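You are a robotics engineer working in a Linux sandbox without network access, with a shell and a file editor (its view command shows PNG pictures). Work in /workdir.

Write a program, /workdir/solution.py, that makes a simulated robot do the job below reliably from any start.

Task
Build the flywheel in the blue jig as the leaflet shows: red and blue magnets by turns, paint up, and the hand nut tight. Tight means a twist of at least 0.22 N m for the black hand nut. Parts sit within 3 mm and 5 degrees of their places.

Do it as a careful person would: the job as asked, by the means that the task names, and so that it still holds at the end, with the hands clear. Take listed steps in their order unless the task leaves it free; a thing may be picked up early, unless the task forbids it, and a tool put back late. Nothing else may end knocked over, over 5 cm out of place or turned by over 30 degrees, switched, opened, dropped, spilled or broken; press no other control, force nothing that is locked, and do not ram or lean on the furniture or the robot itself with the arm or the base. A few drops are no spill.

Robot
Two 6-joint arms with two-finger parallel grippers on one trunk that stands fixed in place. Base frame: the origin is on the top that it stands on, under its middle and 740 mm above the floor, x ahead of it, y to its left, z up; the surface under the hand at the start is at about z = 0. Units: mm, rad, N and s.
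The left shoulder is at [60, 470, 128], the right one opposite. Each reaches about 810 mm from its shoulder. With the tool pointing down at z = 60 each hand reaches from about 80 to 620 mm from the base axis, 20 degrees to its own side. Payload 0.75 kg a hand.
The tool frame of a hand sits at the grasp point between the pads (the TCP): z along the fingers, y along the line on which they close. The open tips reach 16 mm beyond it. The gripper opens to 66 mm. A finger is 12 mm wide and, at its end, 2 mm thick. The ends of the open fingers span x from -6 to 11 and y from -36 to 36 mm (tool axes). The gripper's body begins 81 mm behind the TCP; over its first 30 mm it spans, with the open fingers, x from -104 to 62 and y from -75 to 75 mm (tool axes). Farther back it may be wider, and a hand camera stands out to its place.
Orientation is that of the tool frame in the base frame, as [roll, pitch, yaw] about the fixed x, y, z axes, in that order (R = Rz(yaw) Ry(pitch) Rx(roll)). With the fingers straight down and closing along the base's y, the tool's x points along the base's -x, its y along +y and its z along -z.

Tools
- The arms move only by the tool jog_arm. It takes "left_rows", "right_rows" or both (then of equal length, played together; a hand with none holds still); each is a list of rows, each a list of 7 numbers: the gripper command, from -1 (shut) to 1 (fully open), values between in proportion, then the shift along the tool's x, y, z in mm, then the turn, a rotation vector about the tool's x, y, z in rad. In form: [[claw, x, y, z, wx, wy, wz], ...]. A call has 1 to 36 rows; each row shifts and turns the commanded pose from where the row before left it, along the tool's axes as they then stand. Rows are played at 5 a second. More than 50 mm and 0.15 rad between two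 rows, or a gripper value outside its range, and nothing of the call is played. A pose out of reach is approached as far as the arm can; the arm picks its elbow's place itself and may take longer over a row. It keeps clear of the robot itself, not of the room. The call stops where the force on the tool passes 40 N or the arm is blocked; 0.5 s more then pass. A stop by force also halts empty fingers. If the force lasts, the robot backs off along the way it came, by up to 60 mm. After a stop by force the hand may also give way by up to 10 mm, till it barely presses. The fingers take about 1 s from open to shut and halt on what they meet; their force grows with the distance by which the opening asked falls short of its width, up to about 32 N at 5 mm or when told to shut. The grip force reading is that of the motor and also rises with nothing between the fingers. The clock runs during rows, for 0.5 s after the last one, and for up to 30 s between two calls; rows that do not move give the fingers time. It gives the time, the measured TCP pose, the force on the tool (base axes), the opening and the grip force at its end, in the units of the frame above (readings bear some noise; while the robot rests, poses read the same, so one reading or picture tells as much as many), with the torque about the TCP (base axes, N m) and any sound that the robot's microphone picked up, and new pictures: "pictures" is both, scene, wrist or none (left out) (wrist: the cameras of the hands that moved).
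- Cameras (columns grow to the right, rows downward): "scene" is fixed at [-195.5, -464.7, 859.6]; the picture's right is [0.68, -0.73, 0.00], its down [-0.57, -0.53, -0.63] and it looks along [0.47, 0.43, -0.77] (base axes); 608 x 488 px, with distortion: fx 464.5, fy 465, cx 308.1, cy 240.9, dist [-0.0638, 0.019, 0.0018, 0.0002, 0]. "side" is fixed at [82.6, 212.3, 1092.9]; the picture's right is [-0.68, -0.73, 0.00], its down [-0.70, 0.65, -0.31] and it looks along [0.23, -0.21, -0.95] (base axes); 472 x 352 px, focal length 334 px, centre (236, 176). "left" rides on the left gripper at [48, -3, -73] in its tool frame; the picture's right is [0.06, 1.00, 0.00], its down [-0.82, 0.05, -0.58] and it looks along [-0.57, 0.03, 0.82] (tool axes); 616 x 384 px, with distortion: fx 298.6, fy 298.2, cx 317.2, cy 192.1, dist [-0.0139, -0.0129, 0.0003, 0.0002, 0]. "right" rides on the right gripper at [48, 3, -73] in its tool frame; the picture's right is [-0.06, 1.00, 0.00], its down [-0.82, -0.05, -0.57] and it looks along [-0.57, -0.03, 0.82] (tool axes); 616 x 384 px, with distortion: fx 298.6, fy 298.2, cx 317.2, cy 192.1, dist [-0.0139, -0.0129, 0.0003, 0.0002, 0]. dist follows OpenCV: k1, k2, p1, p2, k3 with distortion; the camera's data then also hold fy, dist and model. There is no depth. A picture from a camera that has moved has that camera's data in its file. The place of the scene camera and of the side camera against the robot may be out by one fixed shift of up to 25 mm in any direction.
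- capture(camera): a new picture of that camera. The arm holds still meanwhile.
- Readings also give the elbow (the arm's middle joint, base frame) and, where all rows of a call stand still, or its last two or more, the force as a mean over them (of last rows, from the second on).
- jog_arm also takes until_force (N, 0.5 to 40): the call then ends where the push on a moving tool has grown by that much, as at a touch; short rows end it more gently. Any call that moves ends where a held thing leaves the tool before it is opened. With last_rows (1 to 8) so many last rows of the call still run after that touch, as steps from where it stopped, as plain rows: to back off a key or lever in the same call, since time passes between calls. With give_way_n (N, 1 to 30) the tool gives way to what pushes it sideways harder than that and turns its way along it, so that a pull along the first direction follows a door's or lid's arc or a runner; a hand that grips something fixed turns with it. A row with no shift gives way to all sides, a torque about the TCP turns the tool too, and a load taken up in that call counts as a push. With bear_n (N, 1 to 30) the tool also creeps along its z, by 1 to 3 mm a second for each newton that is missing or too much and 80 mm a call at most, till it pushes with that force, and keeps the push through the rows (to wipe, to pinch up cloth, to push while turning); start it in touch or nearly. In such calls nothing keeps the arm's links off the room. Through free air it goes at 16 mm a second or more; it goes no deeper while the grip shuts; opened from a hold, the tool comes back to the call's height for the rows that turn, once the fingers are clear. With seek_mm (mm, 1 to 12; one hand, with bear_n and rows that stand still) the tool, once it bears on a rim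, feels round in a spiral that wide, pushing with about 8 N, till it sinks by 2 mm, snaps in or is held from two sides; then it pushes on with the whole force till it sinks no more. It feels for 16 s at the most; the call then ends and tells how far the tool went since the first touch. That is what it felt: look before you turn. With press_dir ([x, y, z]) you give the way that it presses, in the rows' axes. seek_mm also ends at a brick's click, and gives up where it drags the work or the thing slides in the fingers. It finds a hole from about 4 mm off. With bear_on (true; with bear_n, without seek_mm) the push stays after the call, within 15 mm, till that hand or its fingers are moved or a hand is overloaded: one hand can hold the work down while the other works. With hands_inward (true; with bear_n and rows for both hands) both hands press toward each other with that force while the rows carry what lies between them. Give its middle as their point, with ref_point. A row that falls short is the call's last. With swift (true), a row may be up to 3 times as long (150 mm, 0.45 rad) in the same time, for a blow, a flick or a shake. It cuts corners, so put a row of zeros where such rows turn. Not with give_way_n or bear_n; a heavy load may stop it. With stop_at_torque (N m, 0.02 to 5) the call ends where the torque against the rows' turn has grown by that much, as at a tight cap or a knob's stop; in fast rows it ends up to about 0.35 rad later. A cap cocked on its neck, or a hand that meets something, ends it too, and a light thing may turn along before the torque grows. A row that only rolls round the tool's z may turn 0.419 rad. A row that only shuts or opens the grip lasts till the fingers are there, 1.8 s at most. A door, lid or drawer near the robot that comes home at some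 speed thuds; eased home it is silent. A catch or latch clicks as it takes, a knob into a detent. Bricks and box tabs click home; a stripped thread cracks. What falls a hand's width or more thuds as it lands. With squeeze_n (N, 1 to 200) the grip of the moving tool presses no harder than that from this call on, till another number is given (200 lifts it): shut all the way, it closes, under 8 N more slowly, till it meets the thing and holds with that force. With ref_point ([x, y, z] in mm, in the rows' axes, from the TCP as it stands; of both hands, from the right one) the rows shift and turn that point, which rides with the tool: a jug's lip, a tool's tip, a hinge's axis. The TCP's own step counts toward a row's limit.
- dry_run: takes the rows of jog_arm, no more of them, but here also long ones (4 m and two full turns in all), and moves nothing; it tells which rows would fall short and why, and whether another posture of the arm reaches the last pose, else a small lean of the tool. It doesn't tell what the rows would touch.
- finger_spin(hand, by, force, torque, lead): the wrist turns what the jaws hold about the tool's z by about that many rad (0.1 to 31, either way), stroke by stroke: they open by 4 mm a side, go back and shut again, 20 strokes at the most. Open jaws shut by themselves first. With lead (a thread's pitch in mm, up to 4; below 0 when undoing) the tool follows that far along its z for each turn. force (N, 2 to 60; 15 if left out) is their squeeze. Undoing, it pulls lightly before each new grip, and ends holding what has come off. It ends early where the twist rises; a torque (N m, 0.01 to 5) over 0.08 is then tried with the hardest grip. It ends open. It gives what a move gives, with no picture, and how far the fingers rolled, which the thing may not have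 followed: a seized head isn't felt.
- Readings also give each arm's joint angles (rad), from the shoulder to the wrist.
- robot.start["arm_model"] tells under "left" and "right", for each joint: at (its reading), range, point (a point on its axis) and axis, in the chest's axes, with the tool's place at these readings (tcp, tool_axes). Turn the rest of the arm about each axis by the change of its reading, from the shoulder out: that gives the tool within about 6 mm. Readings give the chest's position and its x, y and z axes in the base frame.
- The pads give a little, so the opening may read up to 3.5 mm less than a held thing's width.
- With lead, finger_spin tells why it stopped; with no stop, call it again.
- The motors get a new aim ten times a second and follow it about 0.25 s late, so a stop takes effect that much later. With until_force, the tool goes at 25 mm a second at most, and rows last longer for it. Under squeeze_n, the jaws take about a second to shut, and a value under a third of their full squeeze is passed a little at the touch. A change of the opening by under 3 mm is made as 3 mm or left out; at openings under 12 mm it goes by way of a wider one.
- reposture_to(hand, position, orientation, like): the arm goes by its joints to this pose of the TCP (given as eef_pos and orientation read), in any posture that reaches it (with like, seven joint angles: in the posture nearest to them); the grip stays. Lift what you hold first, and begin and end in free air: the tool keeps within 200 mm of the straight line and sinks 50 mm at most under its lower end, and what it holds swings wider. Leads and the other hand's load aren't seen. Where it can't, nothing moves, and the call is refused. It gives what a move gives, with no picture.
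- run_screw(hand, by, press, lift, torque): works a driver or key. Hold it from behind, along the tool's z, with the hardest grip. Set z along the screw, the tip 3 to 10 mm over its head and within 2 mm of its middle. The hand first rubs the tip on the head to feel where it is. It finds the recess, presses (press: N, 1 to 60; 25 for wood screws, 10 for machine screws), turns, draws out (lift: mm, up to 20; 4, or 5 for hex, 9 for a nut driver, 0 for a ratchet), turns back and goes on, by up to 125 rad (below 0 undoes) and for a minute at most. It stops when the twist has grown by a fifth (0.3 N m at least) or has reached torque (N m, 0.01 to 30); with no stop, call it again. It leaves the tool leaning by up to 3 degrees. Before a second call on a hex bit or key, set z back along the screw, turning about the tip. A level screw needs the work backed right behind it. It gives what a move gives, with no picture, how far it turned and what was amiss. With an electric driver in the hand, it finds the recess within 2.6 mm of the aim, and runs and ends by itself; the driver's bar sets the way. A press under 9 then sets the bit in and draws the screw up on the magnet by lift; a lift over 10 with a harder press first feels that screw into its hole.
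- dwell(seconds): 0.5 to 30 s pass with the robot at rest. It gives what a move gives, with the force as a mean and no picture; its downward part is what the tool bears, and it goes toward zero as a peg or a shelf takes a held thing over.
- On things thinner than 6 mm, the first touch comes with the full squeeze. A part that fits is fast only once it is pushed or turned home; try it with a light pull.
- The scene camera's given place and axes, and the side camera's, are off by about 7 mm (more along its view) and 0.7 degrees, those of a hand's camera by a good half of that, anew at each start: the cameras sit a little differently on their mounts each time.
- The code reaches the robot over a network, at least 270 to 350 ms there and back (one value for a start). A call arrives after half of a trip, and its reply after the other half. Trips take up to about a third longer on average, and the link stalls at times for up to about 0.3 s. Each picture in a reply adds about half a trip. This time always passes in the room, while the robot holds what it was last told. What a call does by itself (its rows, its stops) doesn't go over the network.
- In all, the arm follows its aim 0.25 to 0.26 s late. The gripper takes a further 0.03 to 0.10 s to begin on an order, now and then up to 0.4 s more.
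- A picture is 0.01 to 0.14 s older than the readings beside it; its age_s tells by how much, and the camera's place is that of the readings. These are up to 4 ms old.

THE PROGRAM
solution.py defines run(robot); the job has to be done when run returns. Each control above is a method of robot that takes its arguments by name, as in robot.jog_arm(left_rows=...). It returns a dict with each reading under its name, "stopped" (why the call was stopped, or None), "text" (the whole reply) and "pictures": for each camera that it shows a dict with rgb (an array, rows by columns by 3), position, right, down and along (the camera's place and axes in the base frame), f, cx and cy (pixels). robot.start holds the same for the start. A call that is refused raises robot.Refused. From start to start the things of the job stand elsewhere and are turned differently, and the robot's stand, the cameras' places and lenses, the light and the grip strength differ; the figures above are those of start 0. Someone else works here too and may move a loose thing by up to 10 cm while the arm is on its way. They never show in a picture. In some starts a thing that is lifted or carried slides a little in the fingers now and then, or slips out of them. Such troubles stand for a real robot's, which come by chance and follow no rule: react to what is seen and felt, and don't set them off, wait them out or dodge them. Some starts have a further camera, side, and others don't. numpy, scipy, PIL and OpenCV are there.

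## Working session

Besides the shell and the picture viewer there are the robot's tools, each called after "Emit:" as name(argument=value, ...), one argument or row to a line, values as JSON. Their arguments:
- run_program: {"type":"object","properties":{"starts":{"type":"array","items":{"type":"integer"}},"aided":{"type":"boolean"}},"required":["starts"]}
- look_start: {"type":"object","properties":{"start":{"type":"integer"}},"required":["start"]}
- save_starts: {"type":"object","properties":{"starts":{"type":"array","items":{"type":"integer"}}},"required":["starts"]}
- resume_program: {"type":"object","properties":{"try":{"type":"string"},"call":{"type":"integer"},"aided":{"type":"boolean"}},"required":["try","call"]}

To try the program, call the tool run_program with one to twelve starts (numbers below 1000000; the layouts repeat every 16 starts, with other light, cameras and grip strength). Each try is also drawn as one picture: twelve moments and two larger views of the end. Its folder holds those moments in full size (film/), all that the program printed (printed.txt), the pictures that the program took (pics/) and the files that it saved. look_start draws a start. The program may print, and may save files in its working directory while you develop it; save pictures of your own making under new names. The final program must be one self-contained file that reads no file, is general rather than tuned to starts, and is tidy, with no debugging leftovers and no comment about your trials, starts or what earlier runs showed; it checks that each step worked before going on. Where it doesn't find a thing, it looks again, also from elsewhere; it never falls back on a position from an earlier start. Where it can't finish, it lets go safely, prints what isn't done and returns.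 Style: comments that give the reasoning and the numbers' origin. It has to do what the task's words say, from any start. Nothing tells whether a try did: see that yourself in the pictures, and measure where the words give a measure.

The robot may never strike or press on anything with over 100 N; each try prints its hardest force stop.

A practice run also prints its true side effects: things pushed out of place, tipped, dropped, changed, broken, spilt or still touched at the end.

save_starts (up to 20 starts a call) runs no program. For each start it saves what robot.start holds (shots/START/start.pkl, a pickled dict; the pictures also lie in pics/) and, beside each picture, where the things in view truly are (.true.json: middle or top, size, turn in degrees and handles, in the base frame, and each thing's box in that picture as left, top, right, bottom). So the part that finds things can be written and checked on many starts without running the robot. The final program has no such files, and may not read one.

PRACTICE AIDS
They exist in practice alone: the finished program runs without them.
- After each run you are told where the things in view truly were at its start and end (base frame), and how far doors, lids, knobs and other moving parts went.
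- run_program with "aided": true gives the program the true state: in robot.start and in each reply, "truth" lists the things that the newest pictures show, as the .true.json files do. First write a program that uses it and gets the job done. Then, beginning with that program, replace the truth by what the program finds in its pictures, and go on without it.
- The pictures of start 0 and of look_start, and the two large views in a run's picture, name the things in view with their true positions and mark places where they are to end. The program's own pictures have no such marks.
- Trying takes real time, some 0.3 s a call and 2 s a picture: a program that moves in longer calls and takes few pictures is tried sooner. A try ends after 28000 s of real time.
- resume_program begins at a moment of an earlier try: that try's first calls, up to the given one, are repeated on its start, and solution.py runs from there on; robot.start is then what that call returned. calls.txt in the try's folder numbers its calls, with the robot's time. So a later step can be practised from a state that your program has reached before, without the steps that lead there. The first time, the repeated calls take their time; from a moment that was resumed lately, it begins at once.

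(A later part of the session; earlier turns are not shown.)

```bash
cd /workdir; cat src/d_calibration.py src/e_arms.py
```

```text
# ------------------------------------------------------------- calibration

class Calibration:
    """The arms' true geometry and the places of the fixed things, from all fits so far.

    Each arm has an offset in every joint, a sag in the three that bear weight, a nudge of its
    camera and a shift of its base. Each fixed thing has x, y and a turn."""

    OFFSETS, SAGS, CAMERA, BASE, SIZE = slice(0, 6), slice(6, 9), slice(9, 15), slice(15, 18), 18
    SAGGING = [1, 2, 4]
    # How large these may be: the tool is a few degrees off, mostly in the wrist; sags are per N m.
    SPREAD = np.r_[.015, .01, .012, .045, .03, .045, .0015, .004, .008, np.full(3, 5), np.full(3, .4 * DEG), 4, 4, 1]
    # What the model leaves unexplained in the place of a camera.
    LEFTOVER = spread(.5, .5, .15, .15)

    def __init__(self, mounts):
        self.nominal = mounts
        self.first = {hand: i * self.SIZE for i, hand in enumerate(mounts)}
        self.values, self.spreads = np.zeros(2 * self.SIZE), np.tile(self.SPREAD, 2)
        self.means = self.values.copy()
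        self.covariance = np.diag(self.spreads ** 2)
        self.records = []

    def arm(self, hand):
        return self.values[self.first[hand]:][:self.SIZE]

    def mount(self, hand):
        return nudged(self.nominal[hand], self.arm(hand)[self.CAMERA])

    def errors(self, hand, q):
        """True less read joint angles."""
        errors = np.zeros(q.shape) + self.arm(hand)[self.OFFSETS]
        errors[..., self.SAGGING] += self.arm(hand)[self.SAGS] * weight_torques(hand, q)[..., self.SAGGING]
        return errors

    def frames(self, hand, q):
        return shift(*self.arm(hand)[self.BASE]) @ joint_frames(hand, q + self.errors(hand, q))

    def tool(self, hand, q):
        """Where the tool truly is when the joints read q."""
        return self.frames(hand, q)[..., 5, :, :]

    def joints(self, hand, tool):
        """What the joints read when the tool truly is there."""
        q = solve_joints(hand, shift(*-self.arm(hand)[self.BASE]) @ tool)
        return q - self.errors(hand, q - self.errors(hand, q))

    def add_place(self, name, pose):
        self.first[name] = len(self.values)
        guess = [pose[0, 3], pose[1, 3], heading(pose)]
        self.values, self.means = np.r_[self.values, guess], np.r_[self.means, guess]
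        self.spreads = np.r_[self.spreads, 25, 25, 3 * DEG]
        self.covariance = block_diag(self.covariance, np.diag(self.spreads[-3:] ** 2))

    def fix(self, name):
        """Keeps a thing where it now is, so that later fits can't shift the frame that all else is noted in."""
        i = self.first[name] + np.arange(3)
        self.means[i], self.spreads[i] = self.values[i], (.01, .01, 1e-4)
        self.solve()

    def place(self, name):
        x, y, turn = self.values[self.first[name]:][:3]
        return shift(x, y) @ rot(2, turn)

    def add_fingers(self, hand, sighting, fit):
        """The fingers show where the camera sits on the tool. Their model is good to about 0.2 mm."""
        self.record(hand, None, sighting, fit, np.eye(4), np.diag(spread(.2, .2, .3, .3) ** 2))

    def add(self, hand, q, sighting, fit, truth):
        """`truth` is the name of a fixed thing, or the pose of a loose one of which only
        the height and the lean are known."""
        lever, ray = np.eye(6), apply(fit.pose, sighting.middle) - sighting.eye
        lever[:3, 3:] = np.cross(ray, np.eye(3))
        noise = lever @ np.diag(self.LEFTOVER ** 2) @ lever.T
        # Blur and shade make a thing look some 0.4 px larger or smaller, and so nearer or farther.
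        noise[:3, :3] += np.outer(ray, ray) * (.4 * norm(ray) / sighting.picture.focal[0] / sighting.radius) ** 2
        if not isinstance(truth, str):
            noise += np.diag(spread(100, .2, .1, 60) ** 2)
        self.record(hand, q, sighting, fit, truth, noise)

    def record(self, hand, q, sighting, fit, truth, noise):
        softened = np.linalg.inv(np.eye(6) + fit.information @ noise)
        information = softened @ fit.information
        aim = np.linalg.solve(information + 1e-6 * np.eye(6), softened @ fit.pull)
        self.records.append((hand, q, sighting.to_camera @ fit.pose, sighting.middle, truth, information, aim))

    def effects(self, hand, q, point, name=None):
        """The camera's pose, and how each value moves something seen at `point` (in the camera's
        frame) against the fixed thing of that name. With q None, all is in the tool's frame."""
        effects = np.zeros((len(self.values), 6))
        J, frames = effects[self.first[hand]:][:self.SIZE], None if q is None else self.frames(hand, q)
        tool = np.eye(4) if q is None else frames[5]
        camera = tool @ self.mount(hand)
        point, axes = apply(camera, point), tool[:3, :3].T
        J[self.CAMERA] = np.block([[axes, np.zeros((3, 3))], [np.cross(axes, point - camera[:3, 3]), axes]])
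        if q is not None:
            axes = joint_axes(frames)
            J[self.OFFSETS] = np.c_[np.cross(axes, point - frames[:, :3, 3]), axes]
            J[self.SAGS] = J[self.SAGGING] * weight_torques(hand, q)[self.SAGGING, None]
            J[self.BASE, :3] = np.eye(3)
        if name:
            effects[self.first[name] + np.arange(3), [0, 1, 5]] = -1
        return camera, effects.T

    def solve(self, rounds=1):
        """Gauss-Newton steps in which records that disagree with the rest count for less."""
        for _ in range(rounds):
            H = np.diag(self.spreads ** -2.)
            g = H @ (self.means - self.values)
            for hand, q, seen, middle, truth, information, aim in self.records:
                name = truth if isinstance(truth, str) else None
                camera, J = self.effects(hand, q, apply(seen, middle), name)
                miss = difference(camera @ seen, self.place(name) if name else truth, middle) - aim
                doubt = J @ self.covariance @ J.T
                surprise = miss @ np.linalg.solve(np.eye(6) + information @ doubt, information @ miss)
                weighted = J.T @ information / (1 + surprise / 20)
                H += weighted @ J
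                g += weighted @ miss
            self.covariance = np.linalg.inv(H)
            self.values = self.values + self.covariance @ g

    def doubt(self, hand, q, point, name=None):
        """Standard deviations of the pose of something seen at `point` in the camera's frame."""
        J = self.effects(hand, q, point, name)[1]
        return np.sqrt(np.diag(J @ self.covariance @ J.T))


# -------------------------------------------------------------------- arms

class Trouble(Exception):
    """Something didn't work out, and may be tried again."""


class Defeat(Exception):
    """There is nothing left to try."""


def read_pose(reply, hand):
    pose = shift(*reply[hand + "_eef_pos"])
    pose[:3, :3] = Rotation.from_euler("xyz", reply[hand + "_orientation"]).as_matrix()
    return pose


class Arm:
    """One arm's readings and commands.

    Each joint is a spring with friction. It sags under the weight on it, and it trails its command by a
    play against the way that it moves, so the commands lead by both. Rows are steps from a commanded pose
    that the robot doesn't tell; a Kalman filter keeps track of it by where the moves end."""

    # Fitted to several hundred moves with and without a load; in rad, or in rad per N m.
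    PLAY, PLAY_RATE, DROOP, GIVE, SCATTER = 1e-3 * np.array([
        [2.4, 2.5, 0, 2.5, 4.5, 2.6],  # half the play ...
        [0, 1.4, 1.6, 0, 0, 0],  # ... and how it grows with the torque
        [0, 2.4, 1.8, 0, 0, 0],  # sag under the arm's own weight, which the robot mostly makes up for
        [17, 4.3, 4, 25, 18, 80],  # sag under a load
        [.8, 1.5, 2.5, .8, 1.8, 1.2]])  # what is left unexplained after a slow move
    SMALLEST = 5e-4  # a joint that is this near its goal (rad) is better left alone
    # A row's limits are 50 mm and 0.15 rad.
    ROW_SHIFT, ROW_TURN = 48, .145

    def __init__(self, hand, reply):
        self.hand, self.asked, self.load = hand, FULL_OPENING, []
        self.read(reply)
        self.start_anew()

    def read(self, reply):
        self.q = solve_joints(self.hand, read_pose(reply, self.hand))
        self.opening = reply[self.hand + "_grip_width"]

    def yielding(self, q):
        """Each joint's sag and half its play."""
        own, load = weight_torques(self.hand, q), weight_torques(self.hand, q, self.load)
        return self.DROOP * own + self.GIVE * load, self.PLAY + self.PLAY_RATE * abs(own + load)

    def start_anew(self):
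        """At the start and after a stop, all that is known is that each joint rests within its play."""
        sag, play = self.yielding(self.q)
        J = jacobian(self.hand, self.q) * (play + 2e-3)
        self.sent, self.doubt = forward(self.hand, self.q - sag), J @ J.T

    def timed(self, path, pace):
        """The path's joints row by row, at up to `pace` mm a row. The arm slows for corners, which it
        would else cut, and comes to rest gently so that it doesn't run on."""
        poses = forward(self.hand, path)
        steps = difference(poses[:-1], poses[1:])
        # Turns of the tool and of the arm's heavy joints count as lengths, too.
        lengths = np.max([norm(steps[:, :3]), 340 * norm(steps[:, 3:]), 250 * abs(np.diff(path, axis=0))[:, :3].max(1)], 0)
        way, moving = np.r_[0, np.cumsum(lengths)], norm(steps[:, :3]) > .05
        directions = unit(steps[moving, :3])
        corners = way[:-1][moving][1:][(directions[1:] * directions[:-1]).sum(1) < .7]
        along = np.linspace(0, way[-1] + 1e-6, 200)
        squares = [25 + 30 * along, 4 + 10 * along[::-1], *(64 + 30 * abs(along - corner) for corner in corners)]
        times = np.cumsum(along[1] / np.minimum(np.sqrt(np.min(squares, 0)), pace))
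        at = np.interp(np.linspace(times[0], times[-1], int(times[-1]) + 2), times, along)
        return np.array([np.interp(at, way, joint) for joint in path.T]).T

    def steps(self, path, pace):
        """The rows' shifts and turns that take the joints' readings along the path. The first row only takes
        up the play. A joint that needn't move is held in the middle of its play, where it exerts no force."""
        targets = self.timed(np.vstack([self.q, path]), pace)
        away = abs(targets - self.q) > self.SMALLEST
        targets = np.where(away.any(0), targets, self.q)
        self.before, self.way = self.q, np.sign(targets - self.q)[away.argmax(0), range(6)]
        commands = [solve_joints(self.hand, self.sent)]
        for before, target, sag, play in zip([self.q, *targets], targets, *self.yielding(targets)):
            self.way = np.clip(self.way + (target - before) / self.SMALLEST, -1, 1)
            command = target - sag + self.way * play
            command[2] = max(command[2], ELBOW_OFFSET + .05)
            step = difference(*forward(self.hand, np.array([commands[-1], command])))
            pieces = int(1.05 * max(norm(step[:3]) / self.ROW_SHIFT, norm(step[3:]) / self.ROW_TURN)) + 1
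            commands += list(np.linspace(commands[-1], command, pieces + 1)[1:])
        poses = np.vstack([[self.sent], forward(self.hand, np.array(commands[1:]))])
        self.goal = targets[-1]  #DEV
        # A turn that the command is out by becomes a shift over the way, and the model errs anew in a new posture.
        lever, J = np.eye(6), jacobian(self.hand, targets[-1]) * self.SCATTER
        lever[:3, 3:] = np.cross(poses[-1, :3, 3] - poses[0, :3, 3], np.eye(3))
        self.doubt = lever @ self.doubt @ lever.T + J @ J.T * min(.1 + 2 * abs(targets - self.q).max(), 1)
        self.sent = poses[-1]
        return difference(np.eye(4), inverse(poses[:-1]) @ poses[1:])

    def learn(self, pace):
        """Takes in where a move ended that touched nothing. Only a joint at the end of its play tells
        anything, and after a fast move it may have run on."""
        moved = self.q - self.before
        way = np.where(self.way == 0, np.sign(moved) * (abs(moved) > 2 * self.SMALLEST), self.way)
        sag, play = self.yielding(self.q)
        scatter = self.SCATTER * (1 + pace / 40) + .03 * (1 - abs(way))
        H = np.linalg.inv(jacobian(self.hand, self.q))
        gain = self.doubt @ H.T @ np.linalg.inv(H @ self.doubt @ H.T + np.diag(scatter ** 2))
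        self.sent = nudged(self.sent, gain @ (self.q - sag + way * play - solve_joints(self.hand, self.sent)))
        self.doubt = self.doubt - gain @ H @ self.doubt


class View:
    """A hand camera's picture with the readings that go with it."""

    def __init__(self, calibration, arm, data):
        self.calibration, self.hand, self.q, self.opening = calibration, arm.hand, arm.q, arm.opening
        self.data, self.picture = data, Picture(data)
        self.mount = calibration.mount(self.hand)
        for corners in finger_hulls(self.opening):
            self.picture.cover(apply(inverse(self.mount), corners))
        self.update()

    def update(self):
        """Places the camera by the calibration as it now stands."""
        self.tool = self.calibration.tool(self.hand, self.q)
        self.picture.pose = self.tool @ self.calibration.mount(self.hand)
        return self

    def sighting(self, members, screens=()):
        return Sighting(self.picture, self.picture.pose, members, screens)

    def in_hand(self, shape, screens):
        screens = [(finger_shape(self.opening), np.eye(4))] + [(s, inverse(self.tool) @ pose) for s, pose in screens]
        return Sighting(self.picture, self.mount, shape, screens, held=True)

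    def share(self, shape, pose):
        """How much of the shape's edges would lie in the free part of the picture."""
        return self.picture.sees(apply(pose, shape.edges[:, :3])).mean()

    def doubt(self, point, name=None):
        """How far off the calibration may put a thing seen at this point."""
        return self.calibration.doubt(self.hand, self.q, apply(inverse(self.picture.pose), point), name)


class Rig:
    """The robot, moved in true poses."""

    def __init__(self, robot):
        self.robot, start = robot, robot.start
        self.arms = {hand: Arm(hand, start) for hand in SIDE}
        self.calibration = Calibration({hand: inverse(read_pose(start, hand)) @ Picture(start["pictures"][hand]).pose
                                        for hand in SIDE})
        self.view = None

    def place_camera(self, hand, data):
        """Finds where the camera sits from the open fingers in its picture; it is most off along its view."""
        mount = self.calibration.nominal[hand]
        sighting = Sighting(Picture(data), mount, finger_shape(self.arms[hand].opening), held=True)
        found = sighting.search([shift(*mount[:3, 2] * k) for k in range(-24, 25, 2)], 14, keep=3)
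        fit = max((sighting.refine(pose, spread(6, 6, .5, .5), np.eye(4), COARSE[2:]) for _, pose in found),
                  key=lambda f: f.support)
        if fit.support > .8:
            self.calibration.add_fingers(hand, sighting, fit)
            self.calibration.solve(3)
        return fit.support > .8

    def tool(self, hand):
        return self.calibration.tool(hand, self.arms[hand].q)

    def take_in(self, hand, reply):
        for arm in self.arms.values():
            arm.read(reply)
        if hand in (reply.get("pictures") or {}):
            if self.view:
                self.view.picture.forget()
            self.view = View(self.calibration, self.arms[hand], reply["pictures"][hand])

    def rows(self, hand, steps):
        """These steps as rows, with the grip as last asked for."""
        grip = np.clip(2 * self.arms[hand].asked / FULL_OPENING - 1, -1, 1)
        return np.c_[np.full(len(steps), grip), steps].tolist()

    def send(self, hand, rows, look=False):
        """Plays the rows."""
        for first in range(0, len(rows), 36):
            shown = {"pictures": "wrist"} if look and first + 36 >= len(rows) else {}
            try:
                reply = self.robot.jog_arm(**{hand + "_rows": rows[first:first + 36]}, **shown)
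            except self.robot.Refused as refusal:
                self.arms[hand].start_anew()
                raise Trouble(f"a move was refused: {refusal}") from None
            self.take_in(hand, reply)
            if reply["stopped"]:
                self.arms[hand].start_anew()
                raise Trouble(f"the arm stopped: {reply['stopped']}")

    def follow(self, hand, path, pace, opening=None, look=False, touching=False):
        """Moves along a path of joint readings. `touching`: the hand or its load may meet something."""
        arm = self.arms[hand]
        arm.asked = arm.asked if opening is None else opening
        # The arm follows 0.25 s late and a picture is up to 0.14 s old, so give both a row to come to rest.
        rows = self.rows(hand, np.vstack([arm.steps(path, pace), np.zeros((int(look), 6))]))
        self.send(hand, rows, look)
        log("    move", len(rows), "miss", pose_text(difference(forward(hand, arm.goal), forward(hand, arm.q))), "dq", ((arm.q - arm.goal) * 1e3).round(1), "way", arm.way.round(1), "w", arm.opening, level=2)  #DEV
        if not touching:
            arm.learn(pace)

    def straight(self, hand, poses, pace, **options):
        """Moves the tool in straight lines through these poses."""
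        poses = [self.tool(hand), *np.reshape(poses, (-1, 4, 4))]
        tools = [nudged(a, difference(a, b) * k / 6) for a, b in zip(poses, poses[1:]) for k in range(1, 7)]
        path = self.calibration.joints(hand, np.array(tools))
        if joint_margin(path[-1]) < -.05 or abs(np.diff(path, axis=0)).max() > 1:
            raise Trouble("a pose is out of reach")
        self.follow(hand, path, pace, **options)

    def grip(self, hand, opening, look=False, relax=False):
        """Moves the fingers alone and returns the opening that they come to. With `relax` the arm first
        stops bearing and pushing, so that it doesn't spring away when they open."""
        arm, rows = self.arms[hand], []
        if relax:
            arm.load = []
            rows = self.rows(hand, arm.steps(arm.q, 1))
        arm.asked = opening
        self.send(hand, rows + self.rows(hand, np.zeros((1, 6))), look)
        return arm.opening

    def look(self, hand):
        self.grip(hand, self.arms[hand].asked, look=True)
        return self.view

    def spin(self, hand, **options):
        reply = self.robot.finger_spin(hand=hand, **options)
        self.take_in(hand, reply)
        self.arms[hand].start_anew()
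        self.arms[hand].asked = self.arms[hand].opening
        return reply
```

```bash
cd /workdir; cat src/f_parts.py src/g_bench.py
```

```text
# ------------------------------------------------------------------- parts

def turns(n, period=2 * np.pi):
    return rot(2, np.arange(n) * period / n)


@dataclass
class Hold:
    """A way to grip: the point between the pads and the closing line's azimuths, in the part's frame;
    the width there, and how far below that point the tips reach."""
    point: tuple
    width: float
    dip: float
    azimuths: tuple = (0, 180)
    round_axis: bool = False  # the point goes round with the azimuth
    seats: bool = True  # the part can be set in with this hold
    cost: float = 0.
    spins: bool = False  # the part has to sit on the tool's own axis


@dataclass(eq=False)
class Kind:
    """A sort of part. The heights are those over its seat."""
    name: str
    shape: Shape
    tint: str  # the colour to search for, if it has one
    symmetry: int  # how many turns make it look and fit the same
    holds: list
    mass: float  # kg, from the arm's sag
    hover: float  # the part and the fingers are clear of everything
    entry: float  # it meets its tight fit
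    drop: float = 0.  # it is let go
    tumbled: tuple = ()  # the ways it can lie, other than upright
    mark: np.ndarray = None  # the few edges that tell its sixths of a turn apart

    def looks(self, step, attitude=None):
        """Poses about the vertical through its middle that cover the ways it can look, `step` mm apart at its rim."""
        symmetry = self.symmetry if attitude is None else 1
        count = 1 if symmetry == ROUND else int(np.clip(2 * np.pi / symmetry * self.shape.radius / step, 3, 72))
        attitude = np.eye(4) if attitude is None else attitude
        lowest = apply(attitude, self.shape.corners)[:, 2].min()
        return turns(count, 2 * np.pi / symmetry) @ shift(*-apply(attitude, self.shape.middle)[:2], -lowest) @ attitude

    def turned(self, sighting, pose):
        """The pose turned by the sixths that put the part's mark where the picture shows it."""
        if self.mark is None:
            return pose
        sighting = copy(sighting)
        sighting.members = [(self.shape.marked(self.mark), np.eye(4))]
        log("     marks", np.array([sighting.slide(p, .1)[0] for p in pose @ turns(6)]), level=2)  #DEV
        return max(pose @ turns(6), key=lambda turned: sighting.slide(turned, .1)[0])


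ROUND, ALL_ROUND, NOTCHES = 24, range(0, 360, 15), range(30, 360, 60)


def wall_holds(radius, z, width, dip, azimuths=ALL_ROUND):
    """Holds on a ring's wall, with the camera on either side."""
    return [Hold((radius * s, 0, z), width, dip, tuple(a + 90 - 90 * s for a in azimuths), round_axis=True) for s in (1, -1)]


def magnet_kind(colour):
    # The outer finger can't enter the cup, so a magnet is held by its top and falls the last half of its height.
    return Kind(colour + " magnet", magnet_shape(colour), colour, 1,
                [Hold((0, 0, 20.5), 6.2, 3.5), Hold((.3, 0, 14), 32.7, 5, (90, 270), seats=False, cost=1)],
                mass=.03, hover=42, entry=28.5, drop=13, tumbled=tuple(rot(1, np.array([90, -90, 180]) * DEG)))


KINDS = {kind.name: kind for kind in (
    Kind("cup", CUP, "brass", 2, wall_holds(53.85, 17, 3.3, 7), mass=.57, hover=66, entry=5, mark=PIN_HOLES),
    Kind("cage", CAGE, "green", 8, wall_holds(43.6, 22, 2, 3.5, range(0, 360, 45)), mass=.02, hover=45, entry=30, drop=5),
    Kind("bar", BAR, "orange", 2, [Hold((x, 0, 7), 24, 4, (90, 270), cost=abs(x) / 15) for x in (0, -20, 20)],
         mass=.08, hover=36, entry=23.5),
    magnet_kind("red"), magnet_kind("blue"),
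    Kind("hub", HUB, "grey", 1, [Hold((0, 0, 16), 31, 6, ALL_ROUND)], mass=.22, hover=60, entry=23, mark=KEYWAY),
    Kind("nut", NUT, "black", 6, [Hold((0, 0, 17), 34.5, 8, NOTCHES, spins=True), Hold((0, 0, 17), 34.5, 7, NOTCHES, seats=False)],
         mass=.03, hover=25, entry=11.5, drop=10),
    Kind("liner", LINER, None, ROUND, wall_holds(43.75, 15.2, 7.4, 2.5), mass=.02, hover=32, entry=14.5, drop=4),
    Kind("rivet", RIVET, None, ROUND, [Hold((0, 0, 19.3), 11, 4.5, ALL_ROUND)], mass=.01, hover=34, entry=17, drop=4,
         tumbled=tuple(rot(1, np.array([80, 180]) * DEG))))}


@dataclass(eq=False)
class Part:
    """`pose` is in the base frame for a loose part, in the jig's for a seated one, and in the tool's for a held one."""
    kind: Kind
    pose: np.ndarray
    likeness: float = 1.
    tries: int = 0
    hold: Hold = None  # while it is held
    seat: np.ndarray = None  # where the leaflet has it, once it is set in
    checked: bool = False  # it has been seen to sit there

    def middle(self):
        return apply(self.pose, self.kind.shape.middle)

    def corners(self):
        return apply(self.pose, self.kind.shape.corners)


@dataclass
class Step:
    """A step of the leaflet: a kind of part, its seats in the jig's frame, and the part that guides them."""
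    name: str
    seats: np.ndarray
    guide: str = None


POCKETS = turns(8) @ shift(POCKET_RADIUS, 0, DISC_TOP + 5.5)
STEPS = [
    Step("cup", shift(z=[DISC_TOP])),
    Step("hub", shift(z=[DISC_TOP + 4])),
    # Opposite holes come first, as two rivets then line up the rest.
    Step("rivet", rot(2, np.array([90, 270, 30, 210, 150, 330]) * DEG) @ shift(27, 0, DISC_TOP - 8), "hub"),
    Step("cage", shift(z=[DISC_TOP + 4]), "cup"),
    Step("red magnet", POCKETS[0::2], "cage"),
    Step("blue magnet", POCKETS[1::2], "cage"),
    Step("liner", shift(z=[DISC_TOP + 15.5]), "cage"),
    Step("bar", shift(z=[DISC_TOP + 31.5]) @ rot(2, 90 * DEG)),
    Step("nut", shift(z=[DISC_TOP + 43.5]))]


# ------------------------------------------------------------------- bench

def post(radius, height):
    return Shape([tube(0, radius, 0, height)], [arc(radius, z, step=radius / 3) for z in (0, height)])


# The robot's own feet, and the pole in its middle.
ROBOT_PARTS = [(post(52, 110), np.eye(4)), (post(35, 500), np.eye(4))] + [
    (shape, shift(*at[:2])) for at in SHOULDER.values() for shape in (post(108, 14), post(72, 130))]
# The parts lie within this box round the jig. Beyond it are the wall and other people's benches.
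AREA = np.array([[-330, -540], [390, 500]])
WALLS = Shape([block(415, 999, -999, 999, 0, 999), block(250, 999, -999, -640, 0, 400)])


def peaks(image, least):
    """Pixel positions of the local maxima over `least`, highest first."""
    rows, columns = np.nonzero((image >= cv2.dilate(image, np.ones((7, 7)))) & (image > least))
    return np.c_[columns, rows][np.argsort(-image[rows, columns])]


def blobs(picture, evidence, radius, least=25):
    """Where the evidence gathers in patches the size of a thing with this radius (mm), on the table."""
    scale = picture.focal[0] / norm(picture.ground(picture.centre, 0) - picture.pose[:3, 3]).clip(120, 1200)
    step = int(1 + radius * scale / 12)
    small = cv2.resize(evidence, None, fx=1 / step, fy=1 / step, interpolation=cv2.INTER_AREA).astype(np.float32)
    return (peaks(cv2.GaussianBlur(small, (0, 0), .6 * radius * scale / step), least) + .5) * step - .5


class Bench:
    """Where everything is, as far as it has been seen."""

    def __init__(self, calibration):
        self.calibration = calibration
        self.fixtures = {}  # shapes by name; the calibration keeps their places
        self.leaflet = None
        self.loose, self.seated = [], []
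        self.mistaken = []  # parts that a closer look didn't bear out

    def jig(self):
        return self.calibration.place("jig")

    def assembly(self, but=None):
        return [(JIG, np.eye(4))] + [(part.kind.shape, part.pose) for part in self.seated if part is not but]

    def racks(self):
        return [(shape, self.calibration.place(name)) for name, shape in self.fixtures.items() if name != "jig"]

    def furniture(self):
        """What never holds a part. Until the leaflet is found it is taken to stand as near as it can."""
        if "jig" not in self.fixtures:
            return ROBOT_PARTS
        return ROBOT_PARTS + [(LEAFLET, self.jig() @ shift(190) if self.leaflet is None else self.leaflet)]

    def obstacles(self, but=None):
        found = self.furniture() + self.racks() + [(p.kind.shape, p.pose) for p in self.loose if p is not but]
        if "jig" in self.fixtures:
            found += [(shape, self.jig() @ pose) for shape, pose in self.assembly(but) + [(WALLS, np.eye(4))]]
        return found

    def screens(self, point, but=None):
        """What may hide a thing at this point."""
        return [(shape, pose) for shape, pose in self.obstacles(but)
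                if norm(apply(pose, shape.middle) - point) < shape.radius + 50 and shape is not WALLS]

    def hidden(self, points, eye, but=None):
        """Which of the points something hides from the eye."""
        hidden = np.zeros(len(points), bool)
        for shape, pose in self.obstacles(but):
            back = inverse(pose)
            hidden |= shape.hides(apply(back, points), apply(back, eye))
        return hidden

    def holds(self, point):
        local = apply(inverse(self.jig()), point)[:2]
        return (AREA[0] < local).all() and (local < AREA[1]).all()

    def floors(self, point, margin=7):
        """The heights at which a part could stand near this point. The racks' slots are as deep as their flanges are high."""
        outside = min((shape.distance(apply(inverse(pose), point) * (1, 1, 0) + UP) for shape, pose in self.racks()), default=99)
        within = any((abs(apply(inverse(pose), point)[:2]) < shape.corners[:, :2].max(0) - margin).all() for shape, pose in self.racks())
        return [0.] * (not within) + [FLANGE_TOP] * int(outside < margin)

    def sight(self, view, name, screens=()):
        """Fits a fixed thing, the jig with all that is in it, where the calibration expects it."""
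        shape, pose = self.fixtures[name], self.calibration.place(name)
        sighting = view.update().sighting(self.assembly() if name == "jig" else shape, screens)
        doubt = 2 * view.doubt(apply(pose, shape.middle), name) + spread(1, .7, .2, .3)
        rough = doubt[2] > 5
        poses = [shift(z=h * doubt[2]) @ pose @ rot(2, a * doubt[5]) for h, a in grid(*[(-.7, 0, .7) if rough else [0]] * 2)]
        fits = [sighting.refine(start, doubt, pose, COARSE if rough else FINE)
                for _, start in sighting.search(poses, 1.3 * norm(doubt[:2 + rough]), keep=2)]
        return sighting, max(fits, key=lambda fit: fit.support)

    def measure(self, view, name):
        """Takes a fixed thing into the calibration if it shows well in the view."""
        if view.update().share(self.fixtures[name], self.calibration.place(name)) < .4:
            return False
        sighting, fit = self.sight(view, name)
        log("  measure", name, view.hand, "%.2f %.2f" % (fit.support, fit.seen))  #DEV
        if fit.support < .6 or fit.seen < .4:
            return False
        self.calibration.add(view.hand, view.q, sighting, fit, name)
        self.calibration.solve(2)
        return True

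    def spot_jig(self, picture):
        """The jig's pose in a picture from any camera, as (support, pose). Of the two ways
        round that it looks alike, it stands with its key toward the worker."""
        sighting, best = Sighting(picture, picture.pose, JIG), (0, None)
        for uv in blobs(picture, picture.colour("blue") * picture.free, 80)[:4]:
            point = picture.ground(uv, PLATE_TOP)
            pose = sighting.search(shift(*point[:2]) @ rot(2, -np.pi / 2) @ turns(30, np.pi), 80)[0][1]
            fit = sighting.refine(pose, spread(20, 20, 3, 4), tolerances=COARSE)
            if fit.seen > .55 and fit.support > best[0] and 100 < point[0] < 550 and abs(point[1]) < 400:
                best = fit.support, shift(*fit.pose[:2, 3]) @ rot(2, heading(fit.pose))
        picture.forget()
        return best

    def add_fixture(self, name, shape, pose):
        self.fixtures[name] = shape
        self.calibration.add_place(name, pose)

    def find_leaflet(self, views):
        """The leaflet stands somewhere behind the jig, facing the worker."""
        middle, found = self.jig() @ shift(220), []
        poses = [middle @ shift(0, y) @ rot(2, a * DEG) for y, a in grid([-70, 0, 70], range(-10, 11, 2))]
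        for view in views:
            if view.update().share(LEAFLET, middle) > .3:
                sighting = view.sighting(LEAFLET)
                likeness, pose = sighting.search(poses, 60)[0]
                found.append((likeness, sighting.refine(pose, spread(10, 1, .3, 2), tolerances=COARSE).pose))
                view.picture.forget()
        likeness, pose = max(found, key=lambda f: f[0], default=(0, None))
        if likeness > .3:
            self.leaflet = pose

    def find_rack(self, views, name, shape):
        """The racks are cream and screwed down square to the jig."""
        found = []
        for view in views:
            picture, sighting = view.update().picture, view.sighting(shape)
            for uv in blobs(picture, picture.colour("cream") * self.unexplained(view), shape.radius * .7, 15)[:3]:
                point = picture.ground(uv, RACK_TOP)
                if self.holds(point) and all(rack.distance(apply(inverse(at), point)) > 10 for rack, at in self.racks()):
                    likeness, pose = sighting.search([shift(*point[:2]) @ rot(2, heading(self.jig()))], 60)[0]
                    fit = sighting.refine(pose, spread(3, 2, .5, 2))
                    found.append((likeness * fit.support * (fit.seen > .55), fit.pose))
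            picture.forget()
        mark, pose = max(found, key=lambda f: f[0], default=(0, None))
        if mark > .3:
            self.add_fixture(name, shape, pose)

    def unexplained(self, view):
        """The pixels that show neither the fingers nor anything known."""
        picture, mask = view.picture, view.picture.free.copy()
        to_camera = inverse(picture.pose)
        for shape, pose in self.furniture() + [(JIG, self.jig())] + [(p.kind.shape, p.pose) for p in self.loose]:
            picture.cover(apply(to_camera @ pose, shape.corners), mask, 3)
        for shape, pose in self.assembly()[1:]:
            picture.cover(apply(to_camera @ self.jig() @ pose, shape.corners), mask, 3)
        return mask

    def clutter(self, view):
        """How surely each pixel lies among edges of all directions that no rack accounts for."""
        picture, mask = view.picture, self.unexplained(view)
        for shape, pose in self.racks():
            sighting = view.sighting(shape)
            for screw in shape.screws:
                picture.cover(apply(sighting.to_camera @ pose, arc(4.5, screw[2], *screw[:2])[:, :3]), mask, 1)
            uv, normals = sighting.drawn(pose, sighting.edges(pose))
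            for ends in (uv[:, None] + normals[:, None, ::-1] * [[-4, 4], [4, -4]])[picture.inside(uv)]:
                cv2.polylines(mask, [ends.round().astype(np.int32)], False, 0, 4)
        mask = cv2.erode(mask, np.ones((3, 3)))
        # Grain gives weak edges everywhere; only what stands out of it counts.
        pairs = [cv2.subtract(np.maximum(*picture.edge_maps[k:k + 2]), 70) * mask for k in range(0, DIRECTIONS, 2)]
        near = np.sort([cv2.GaussianBlur(cv2.dilate(pair, np.ones((5, 5))), (0, 0), 3) for pair in pairs], 0)
        return (near[0] // 2 + near[1] // 2) * mask

    def hints(self, view, kind):
        """Places at which this view may show a part of the kind."""
        picture, shape = view.picture, kind.shape
        evidence = picture.colour(kind.tint) * self.unexplained(view) if kind.tint else self.clutter(view)
        radius = norm(shape.corners[:, :2]).max()
        points = [picture.ground(uv, shape.middle[2]) for uv in blobs(picture, evidence, radius, 8 if radius > 40 else 20)[:10]]
        return [p for p in points if self.holds(p) and norm(p - picture.pose[:3, 3]) < 520]

    def standings(self, kind, point, attitude):
        """Poses that cover the ways a part may look at this point, upright or in that attitude."""
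        return [shift(*point[:2], z) @ turn for z in self.floors(point) for turn in kind.looks(5, attitude)]

    def scan(self, views, kind, wanted, thorough=False):
        """Takes up to `wanted` more parts of the kind from these views into the list of loose ones. A find is
        judged by all the views that have a free sight of it, since stains and shadows fit in few."""
        shape, found = kind.shape, []
        for view in views:
            for point in self.hints(view.update(), kind):
                sighting = view.sighting(shape, self.screens(point))
                found += [sighting.search(self.standings(kind, point, attitude), .6 * shape.radius + 4)[0] + (view,)
                          for attitude in (None, *kind.tumbled * thorough)]
            view.picture.forget()
        judged = []
        for likeness, pose, source in sorted(found, key=lambda f: -f[0]):
            point = apply(pose, shape.middle)
            done = judged + [part for part in self.mistaken if part.kind is kind and part.likeness > likeness - .1]
            if likeness < .12 or any(norm(part.middle() - point) < .6 * shape.radius + 4 for part in done):
                continue
            screens, marks = self.screens(point), [.3]
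            for view in views:
                sighting = view.sighting(shape, screens)
                near = norm(point - sighting.eye) < 520
                if view is source or near and view.share(shape, pose) > .9 and len(sighting.edges(pose)) > 15:
                    marks.append(sighting.slide(pose, 3 + 2 * norm((view.doubt(point) + source.doubt(point))[:3]))[0])
            judged.append(Part(kind, pose, (np.mean(marks) + likeness) / 2))
        judged = [part for part in sorted(judged, key=lambda p: -p.likeness) if part.likeness > .22][:wanted]
        self.loose += judged
        for view in views:
            view.picture.forget()
        return judged
```

```bash
cd /workdir; cat src/h_planner.py
```

```text
# ---------------------------------------------------------------- planning

SLACK = .07  # the hand may lean 4 degrees more than meant, so what is far from the tips needs more room
LONGEST_REACH = 594.  # of the wrist from the shoulder, with the elbow still a little bent
RELEASE = 4.  # how far the fingers open to let go; less than 3 mm isn't carried out
VIEW_RAY = np.array([-np.sin(22 * DEG), 0, np.cos(22 * DEG)])  # the middle of what the fingers leave free


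def swept_points(opening, held=None):
    """Points of the hand and of what it holds, each with the room that it needs."""
    points = hand_points(opening)
    points = np.c_[points, SLACK * (TIP - points[:, 2])]
    return points if held is None else np.vstack([points, np.c_[held.corners(), np.zeros(len(held.corners()))][::2]])


def clearance(tools, points, obstacles, table=0., enough=20):
    """For each pose of the tool, how near these points of it come to the table or an obstacle."""
    world, slack = apply(tools, points[:, :3]), points[:, 3] + np.zeros((len(tools), 1))
    room, low, high = world[..., 2] - table, world.min((0, 1)), world.max((0, 1))
    for shape, pose in obstacles:
        middle, bound = apply(pose, shape.middle), shape.bound + enough
        if norm(np.clip(middle, low, high) - middle) < bound:
            near = world[..., 2] < apply(pose, shape.corners)[:, 2].max() + enough + slack if bound < 1e3 else room < 1e4
            near[near] = norm(world[near] - middle) < bound + slack[near]
            room[near] = np.minimum(room[near], shape.distance(apply(inverse(pose), world[near])))
    return (room - slack).min(-1)


def lean_cost(tools):
    return ((np.pi - tilt(tools)) / (25 * DEG)) ** 2


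def shoulder_load(hand, kind, poses):
    return 9.81e-3 * kind.mass * norm((poses[..., :3, 3] - SHOULDER[hand])[..., :2])


def room_cost(room, least=.4, wanted=4.5):
    return np.where(room < least, np.inf, 3 * np.clip(1 - room / wanted, 0, 1) ** 2)


def cheapest(costs, extra, batch=60, budget=900):
    """The index with the least sum of `costs` and `extra(indices)`, and that sum. `extra` is slow
    and never negative, so it is asked only about those that can still win by a margin."""
    order, best = np.argsort(costs), (None, np.inf)
    for first in range(0, len(order), batch):
        some = order[first:first + batch]
        some = some[costs[some] < best[1] - .1]
        if not len(some) or first > budget and best[0] is not None:
            break
        totals = costs[some] + extra(some)
        if totals.min() < best[1]:
            best = some[totals.argmin()], totals.min()
    return best


def hold_poses(hold, part, pitches):
    """The tool's poses for a hold, at each pitch about each of its closing lines that lies about level."""
    turned = part.pose @ rot(2, np.array(hold.azimuths) * DEG)
    turned = turned[abs(turned[:, 2, 0]) < max(.15, abs(turned[:, 2, 0]).min() + .01)]
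    points = apply(turned, hold.point) if hold.round_axis else apply(part.pose, hold.point) + np.zeros((len(turned), 1))
    y = turned[:, :3, 0]
    z = unit(y * y[:, 2:] - UP)
    level = shift(*points.T)
    level[:, :3, :3] = np.stack([np.cross(y, z), y, z], -1)
    if hold.spins:
        return level @ shift(z=hold.dip - TIP)
    # The lowest corner of the pad lies `dip` under the point, though above the part's floor, and the
    # point is midway across the pad at its height.
    dip = np.clip(points[:, 2] - part.corners()[:, 2].min() - .8, 1, hold.dip)[:, None]
    c, s = np.cos(pitches), np.sin(pitches)
    corner = np.where(s > 0, PAD_FAR, PAD_NEAR)
    near = dip / (c + NEAR_SLOPE * s)
    far = dip / (c - FAR_SLOPE * s)
    across = np.minimum(dip / (abs(s) + 1e-9), PAD_NEAR - PAD_FAR)  # along the tip's edge, then up the other side
    near = np.where(s > 0, near * (1 - across * abs(s) / dip), near)
    far = np.where(s > 0, far, far * (1 - across * abs(s) / dip))
    x = corner + np.where(s > 0, across, -across) / 2 + (NEAR_SLOPE * near - FAR_SLOPE * far) / 2
    return (level[:, None] @ rot(1, pitches) @ shift(-x, 0, (near + far) / 2 - TIP)).reshape(-1, 4, 4)


@dataclass
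class Plan:
    """How a part is taken and where it is put."""
    hand: str
    hold: Hold
    grip: np.ndarray  # the tool's pose in the part's frame
    opening: float
    goal: int  # which of the poses asked for
    cost: float
    spot: np.ndarray = None  # where it is stood on the table, if it doesn't go straight to its seat


class Planner:
    def __init__(self, calibration, bench):
        self.calibration, self.bench = calibration, bench

    def posture_cost(self, hand, tools, rises=(0, 40), burden=0.):
        """Near its limits an arm follows badly, and a strongly turned wrist is the least well calibrated.
        The shoulder stalls at about 12 N m, of which `burden` comes from the load."""
        q = self.calibration.joints(hand, shift(z=np.array(rises))[:, None] @ tools)
        margin = joint_margin(q).min(0)
        folded = np.clip(1 - to_polar(q[0])[:, 1] / 200, 0, 1)
        strain = np.maximum(weight_torques(hand, q[0])[:, 1] + burden - 10, 0) / 1.6
        return np.where((margin < .06) | (strain > 1), np.inf, 3 * np.clip(1 - margin / .4, 0, 1) ** 2 + 8 * folded ** 2
                        + 3 * strain ** 2 + .5 * (q[0, :, 5] / np.pi) ** 2 + .3 * q[0, :, 3] ** 2)

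    def grips(self, hand, part, seating):
        """The ways in which the hand can take the part, as (cost, hold, opening, tool in the part's frame).
        Of those that the part's symmetry makes the same, only the best is kept."""
        if part.hold:
            return [(0, part.hold, part.hold.width, inverse(part.pose))] * (part.hold.seats or not seating)
        upright, burden = tilt(part.pose) < 20 * DEG, shoulder_load(hand, part.kind, part.pose)
        pitches = (np.arange(-40, 41, 10) if upright else np.arange(-50, 51, 4)) * DEG
        obstacles, found = self.bench.obstacles(but=part) + [(part.kind.shape, part.pose)], {}
        for number, hold in enumerate(part.kind.holds):
            tools = hold_poses(hold, part, pitches)
            slope = abs(tools[:, 2, 1])
            costs = hold.cost + lean_cost(tools) + 6 * slope + self.posture_cost(hand, tools, burden=burden)
            costs[slope > .75] = np.inf
            tools, costs = tools[costs < np.inf], costs[costs < np.inf]
            if not len(tools) or seating and not hold.seats:
                continue
            grips = inverse(part.pose) @ tools
            azimuths = np.arctan2(grips[:, 1, 1], grips[:, 0, 1]) + .01
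            keys = np.c_[azimuths % (2 * np.pi / part.kind.symmetry) // .26, np.arctan2(grips[:, 2, 0], -grips[:, 2, 2]) // .06 + .5]
            for gap in (5, 2.5):
                # The tips may come right down to the table; the soft arm takes no harm from a touch.
                rooms = clearance(tools, swept_points(hold.width + 2 * gap), obstacles, table=-3)
                for key, cost, grip in zip(keys, costs + room_cost(rooms), grips):
                    if cost < found.get((number, *key), (np.inf,))[0]:
                        found[(number, *key)] = cost, hold, hold.width + 2 * gap, grip
                tight = rooms < 2
                tools, costs, keys, grips = tools[tight], costs[tight], keys[tight], grips[tight]
                if not tight.any():
                    break
        return list(found.values())

    def plan(self, hand, part, goals, goal_costs, seating):
        """The best way for the hand to bring the part into one of these poses, or None."""
        grips = self.grips(hand, part, seating)
        if not grips:
            return None
        tools = (goals @ np.array([g[3] for g in grips])[:, None]).reshape(-1, 4, 4)
        costs = (np.array([g[0] for g in grips])[:, None] + goal_costs).ravel() + lean_cost(tools)
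        worth = np.argsort(costs)[:6000]
        worth = worth[tilt(tools[worth]) > np.pi - 52 * DEG]
        if not len(worth):
            return None
        burdens = shoulder_load(hand, part.kind, goals)[worth % len(goals)]
        costs = costs[worth] + self.posture_cost(hand, tools[worth], burden=burdens)
        obstacles = self.bench.obstacles(but=part)

        def tightness(some):
            widths = np.array([grips[i // len(goals)][1].width for i in worth[some]])
            rooms = np.zeros(len(some))
            for width in set(widths):
                same = widths == width
                rooms[same] = clearance(tools[worth[some[same]]], swept_points(width + RELEASE), obstacles, table=-3)
            return room_cost(rooms)

        best, cost = cheapest(costs, tightness)
        if best is not None:
            _, hold, opening, grip = grips[worth[best] // len(goals)]
            return Plan(hand, hold, grip, opening, worth[best] % len(goals), cost)

    def free_spots(self, hands, radius, but=None):
        """Places on the table, the best first, with room for a part and in easy reach of these hands."""
        jig = self.bench.jig()
        spots = apply(jig, grid(range(-240, 200, 15), range(-400, 460, 15), [1]))
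        rooms = clearance(shift(*spots.T), np.zeros((1, 4)), self.bench.obstacles(but), table=-1e3, enough=radius + 60)
        reach = np.array([norm(spots - SHOULDER[hand] * (1, 1, 0)) for hand in hands])
        costs = (norm(spots - jig[:3, 3]) / 400 + 3 * np.clip(1 - (rooms - radius) / 60, 0, 1) ** 2
                 + (np.clip(abs(reach - 380) - 90, 0, None) ** 2).sum(0) / 50 ** 2)
        costs[rooms < radius + 9] = np.inf
        chosen = []
        for i in np.argsort(costs)[:400]:
            if costs[i] < np.inf and all(norm(spots[i] - spot) > 40 for spot in chosen):
                chosen.append(spots[i] - UP)
        return chosen[:8]

    def camera_poses(self, hand, point, distances, yaws, pitches):
        """Tool poses that show the point in the free part of the picture, and their distances."""
        distance, yaw, pitch = grid(distances, yaws, pitches).T
        target = self.calibration.mount(hand)[:3, 3] + distance[:, None] * VIEW_RAY
        return shift(*point) @ downward(yaw, pitch) @ shift(*-target.T), distance

    def view_pose(self, hand, point, distance, like, but=None):
        """A pose from which to see the point from about that far, turned as nearly as may be like `like`."""
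        tools, distances = self.camera_poses(hand, point, distance * np.array([1, 1.25, 1.6, 2.1, 2.7]),
                                             np.arange(0, 360, 15) * DEG, np.arange(-20, 61, 10) * DEG)
        costs = (self.posture_cost(hand, tools, [0]) + 5 * np.log(distances / distance)
                 + 2 * norm(difference(like, tools)[:, 3:]) + lean_cost(tools) / 4)
        obstacles = self.bench.obstacles(but)

        def blocked(some):
            eyes = apply(tools[some], self.calibration.mount(hand)[:3, 3])
            hidden = [self.bench.hidden(point[None], eye, but)[0] for eye in eyes]
            return room_cost(clearance(tools[some], swept_points(FULL_OPENING), obstacles, table=15), 8, 20) + 3 * np.array(hidden)

        best = cheapest(costs, blocked, batch=8)[0]
        return None if best is None else tools[best]

    def lookouts(self, hand, height):
        """Poses all over the hand's reach from which to search the table."""
        bearing, r, yaw, pitch = grid(np.arange(-100, 101, 14) * DEG, range(140, 600, 65),
                                      np.array([-80, -40, 0, 40, 80]) * DEG, np.array([-22, 5]) * DEG).T
        tools = shift(*SHOULDER[hand][:2], height) @ rot(2, bearing) @ shift(r) @ downward(yaw, pitch)
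        tools = tools[self.posture_cost(hand, tools, [0]) < 2]
        return tools[clearance(tools, swept_points(FULL_OPENING), self.bench.obstacles()) > 15]

    def raised(self, hand, tool, points, level):
        """Joints along a straight rise that takes all the points above `level`; at full stretch the wrist draws in."""
        rise = max(0, level - apply(tool, points[:, :3])[:, 2].min())
        tools = shift(z=np.linspace(0, rise, 5)) @ tool
        wrists = tools[:, :3, 3] - HAND_LENGTH * tool[:3, 2] - SHOULDER[hand]
        excess = norm(wrists[:, :2]) - np.sqrt(np.maximum(max(LONGEST_REACH, norm(wrists[0])) ** 2 - wrists[:, 2] ** 2, 0))
        tools[:, :2, 3] -= unit(wrists[:, :2]) * np.maximum(excess, 0)[:, None]
        return self.calibration.joints(hand, tools)

    def route(self, hand, start, goal, points):
        """Joints along a way from one pose to the other: up, across as low as is clear, and down.
        The lowest level passes over any part that hasn't been seen; low is best for one that slips."""
        obstacles, best = [(shape.filled, pose) for shape, pose in self.bench.obstacles()], (-np.inf, None)
        for level in (48, 80, 102, 140, 200, 290):
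            up, down = (self.raised(hand, tool, points, level) for tool in (start, goal))
            ends = to_polar(np.array([up[-1], down[-1]]))
            along = np.linspace(0, 1, 5 + int(abs(ends[1] - ends[0]) @ (500, 1, 1, 50, 100, 50) / 16))[:, None]
            for pull in (0, 90, 200):
                polar = ends[0] + along * (ends[1] - ends[0])
                polar[:, 1] -= np.minimum(pull, np.maximum(polar[:, 1] - 180, 0)) * np.minimum(np.sin(np.pi * along[:, 0]) * 1.5, 1)
                across = from_polar(polar)
                rooms = clearance(self.calibration.tool(hand, across), points, obstacles, table=24)
                # Beside a tall thing, no level gives more room than the ends have.
                lack = min(12, rooms[[0, -1]].min() - 1 if level > 100 else 12) - rooms.min()
                if joint_margin(across).min() < min(0, joint_margin(across[[0, -1]]).min()) - .01:
                    continue
                if lack < 0 < rooms.min():
                    return np.vstack([up, across, down[::-1]])
                if rooms.min() > best[0] + 1:
                    best = rooms.min(), np.vstack([up, across, down[::-1]])
        if best[0] < 1:
            raise Trouble("there is no clear way")
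        return best[1]
```

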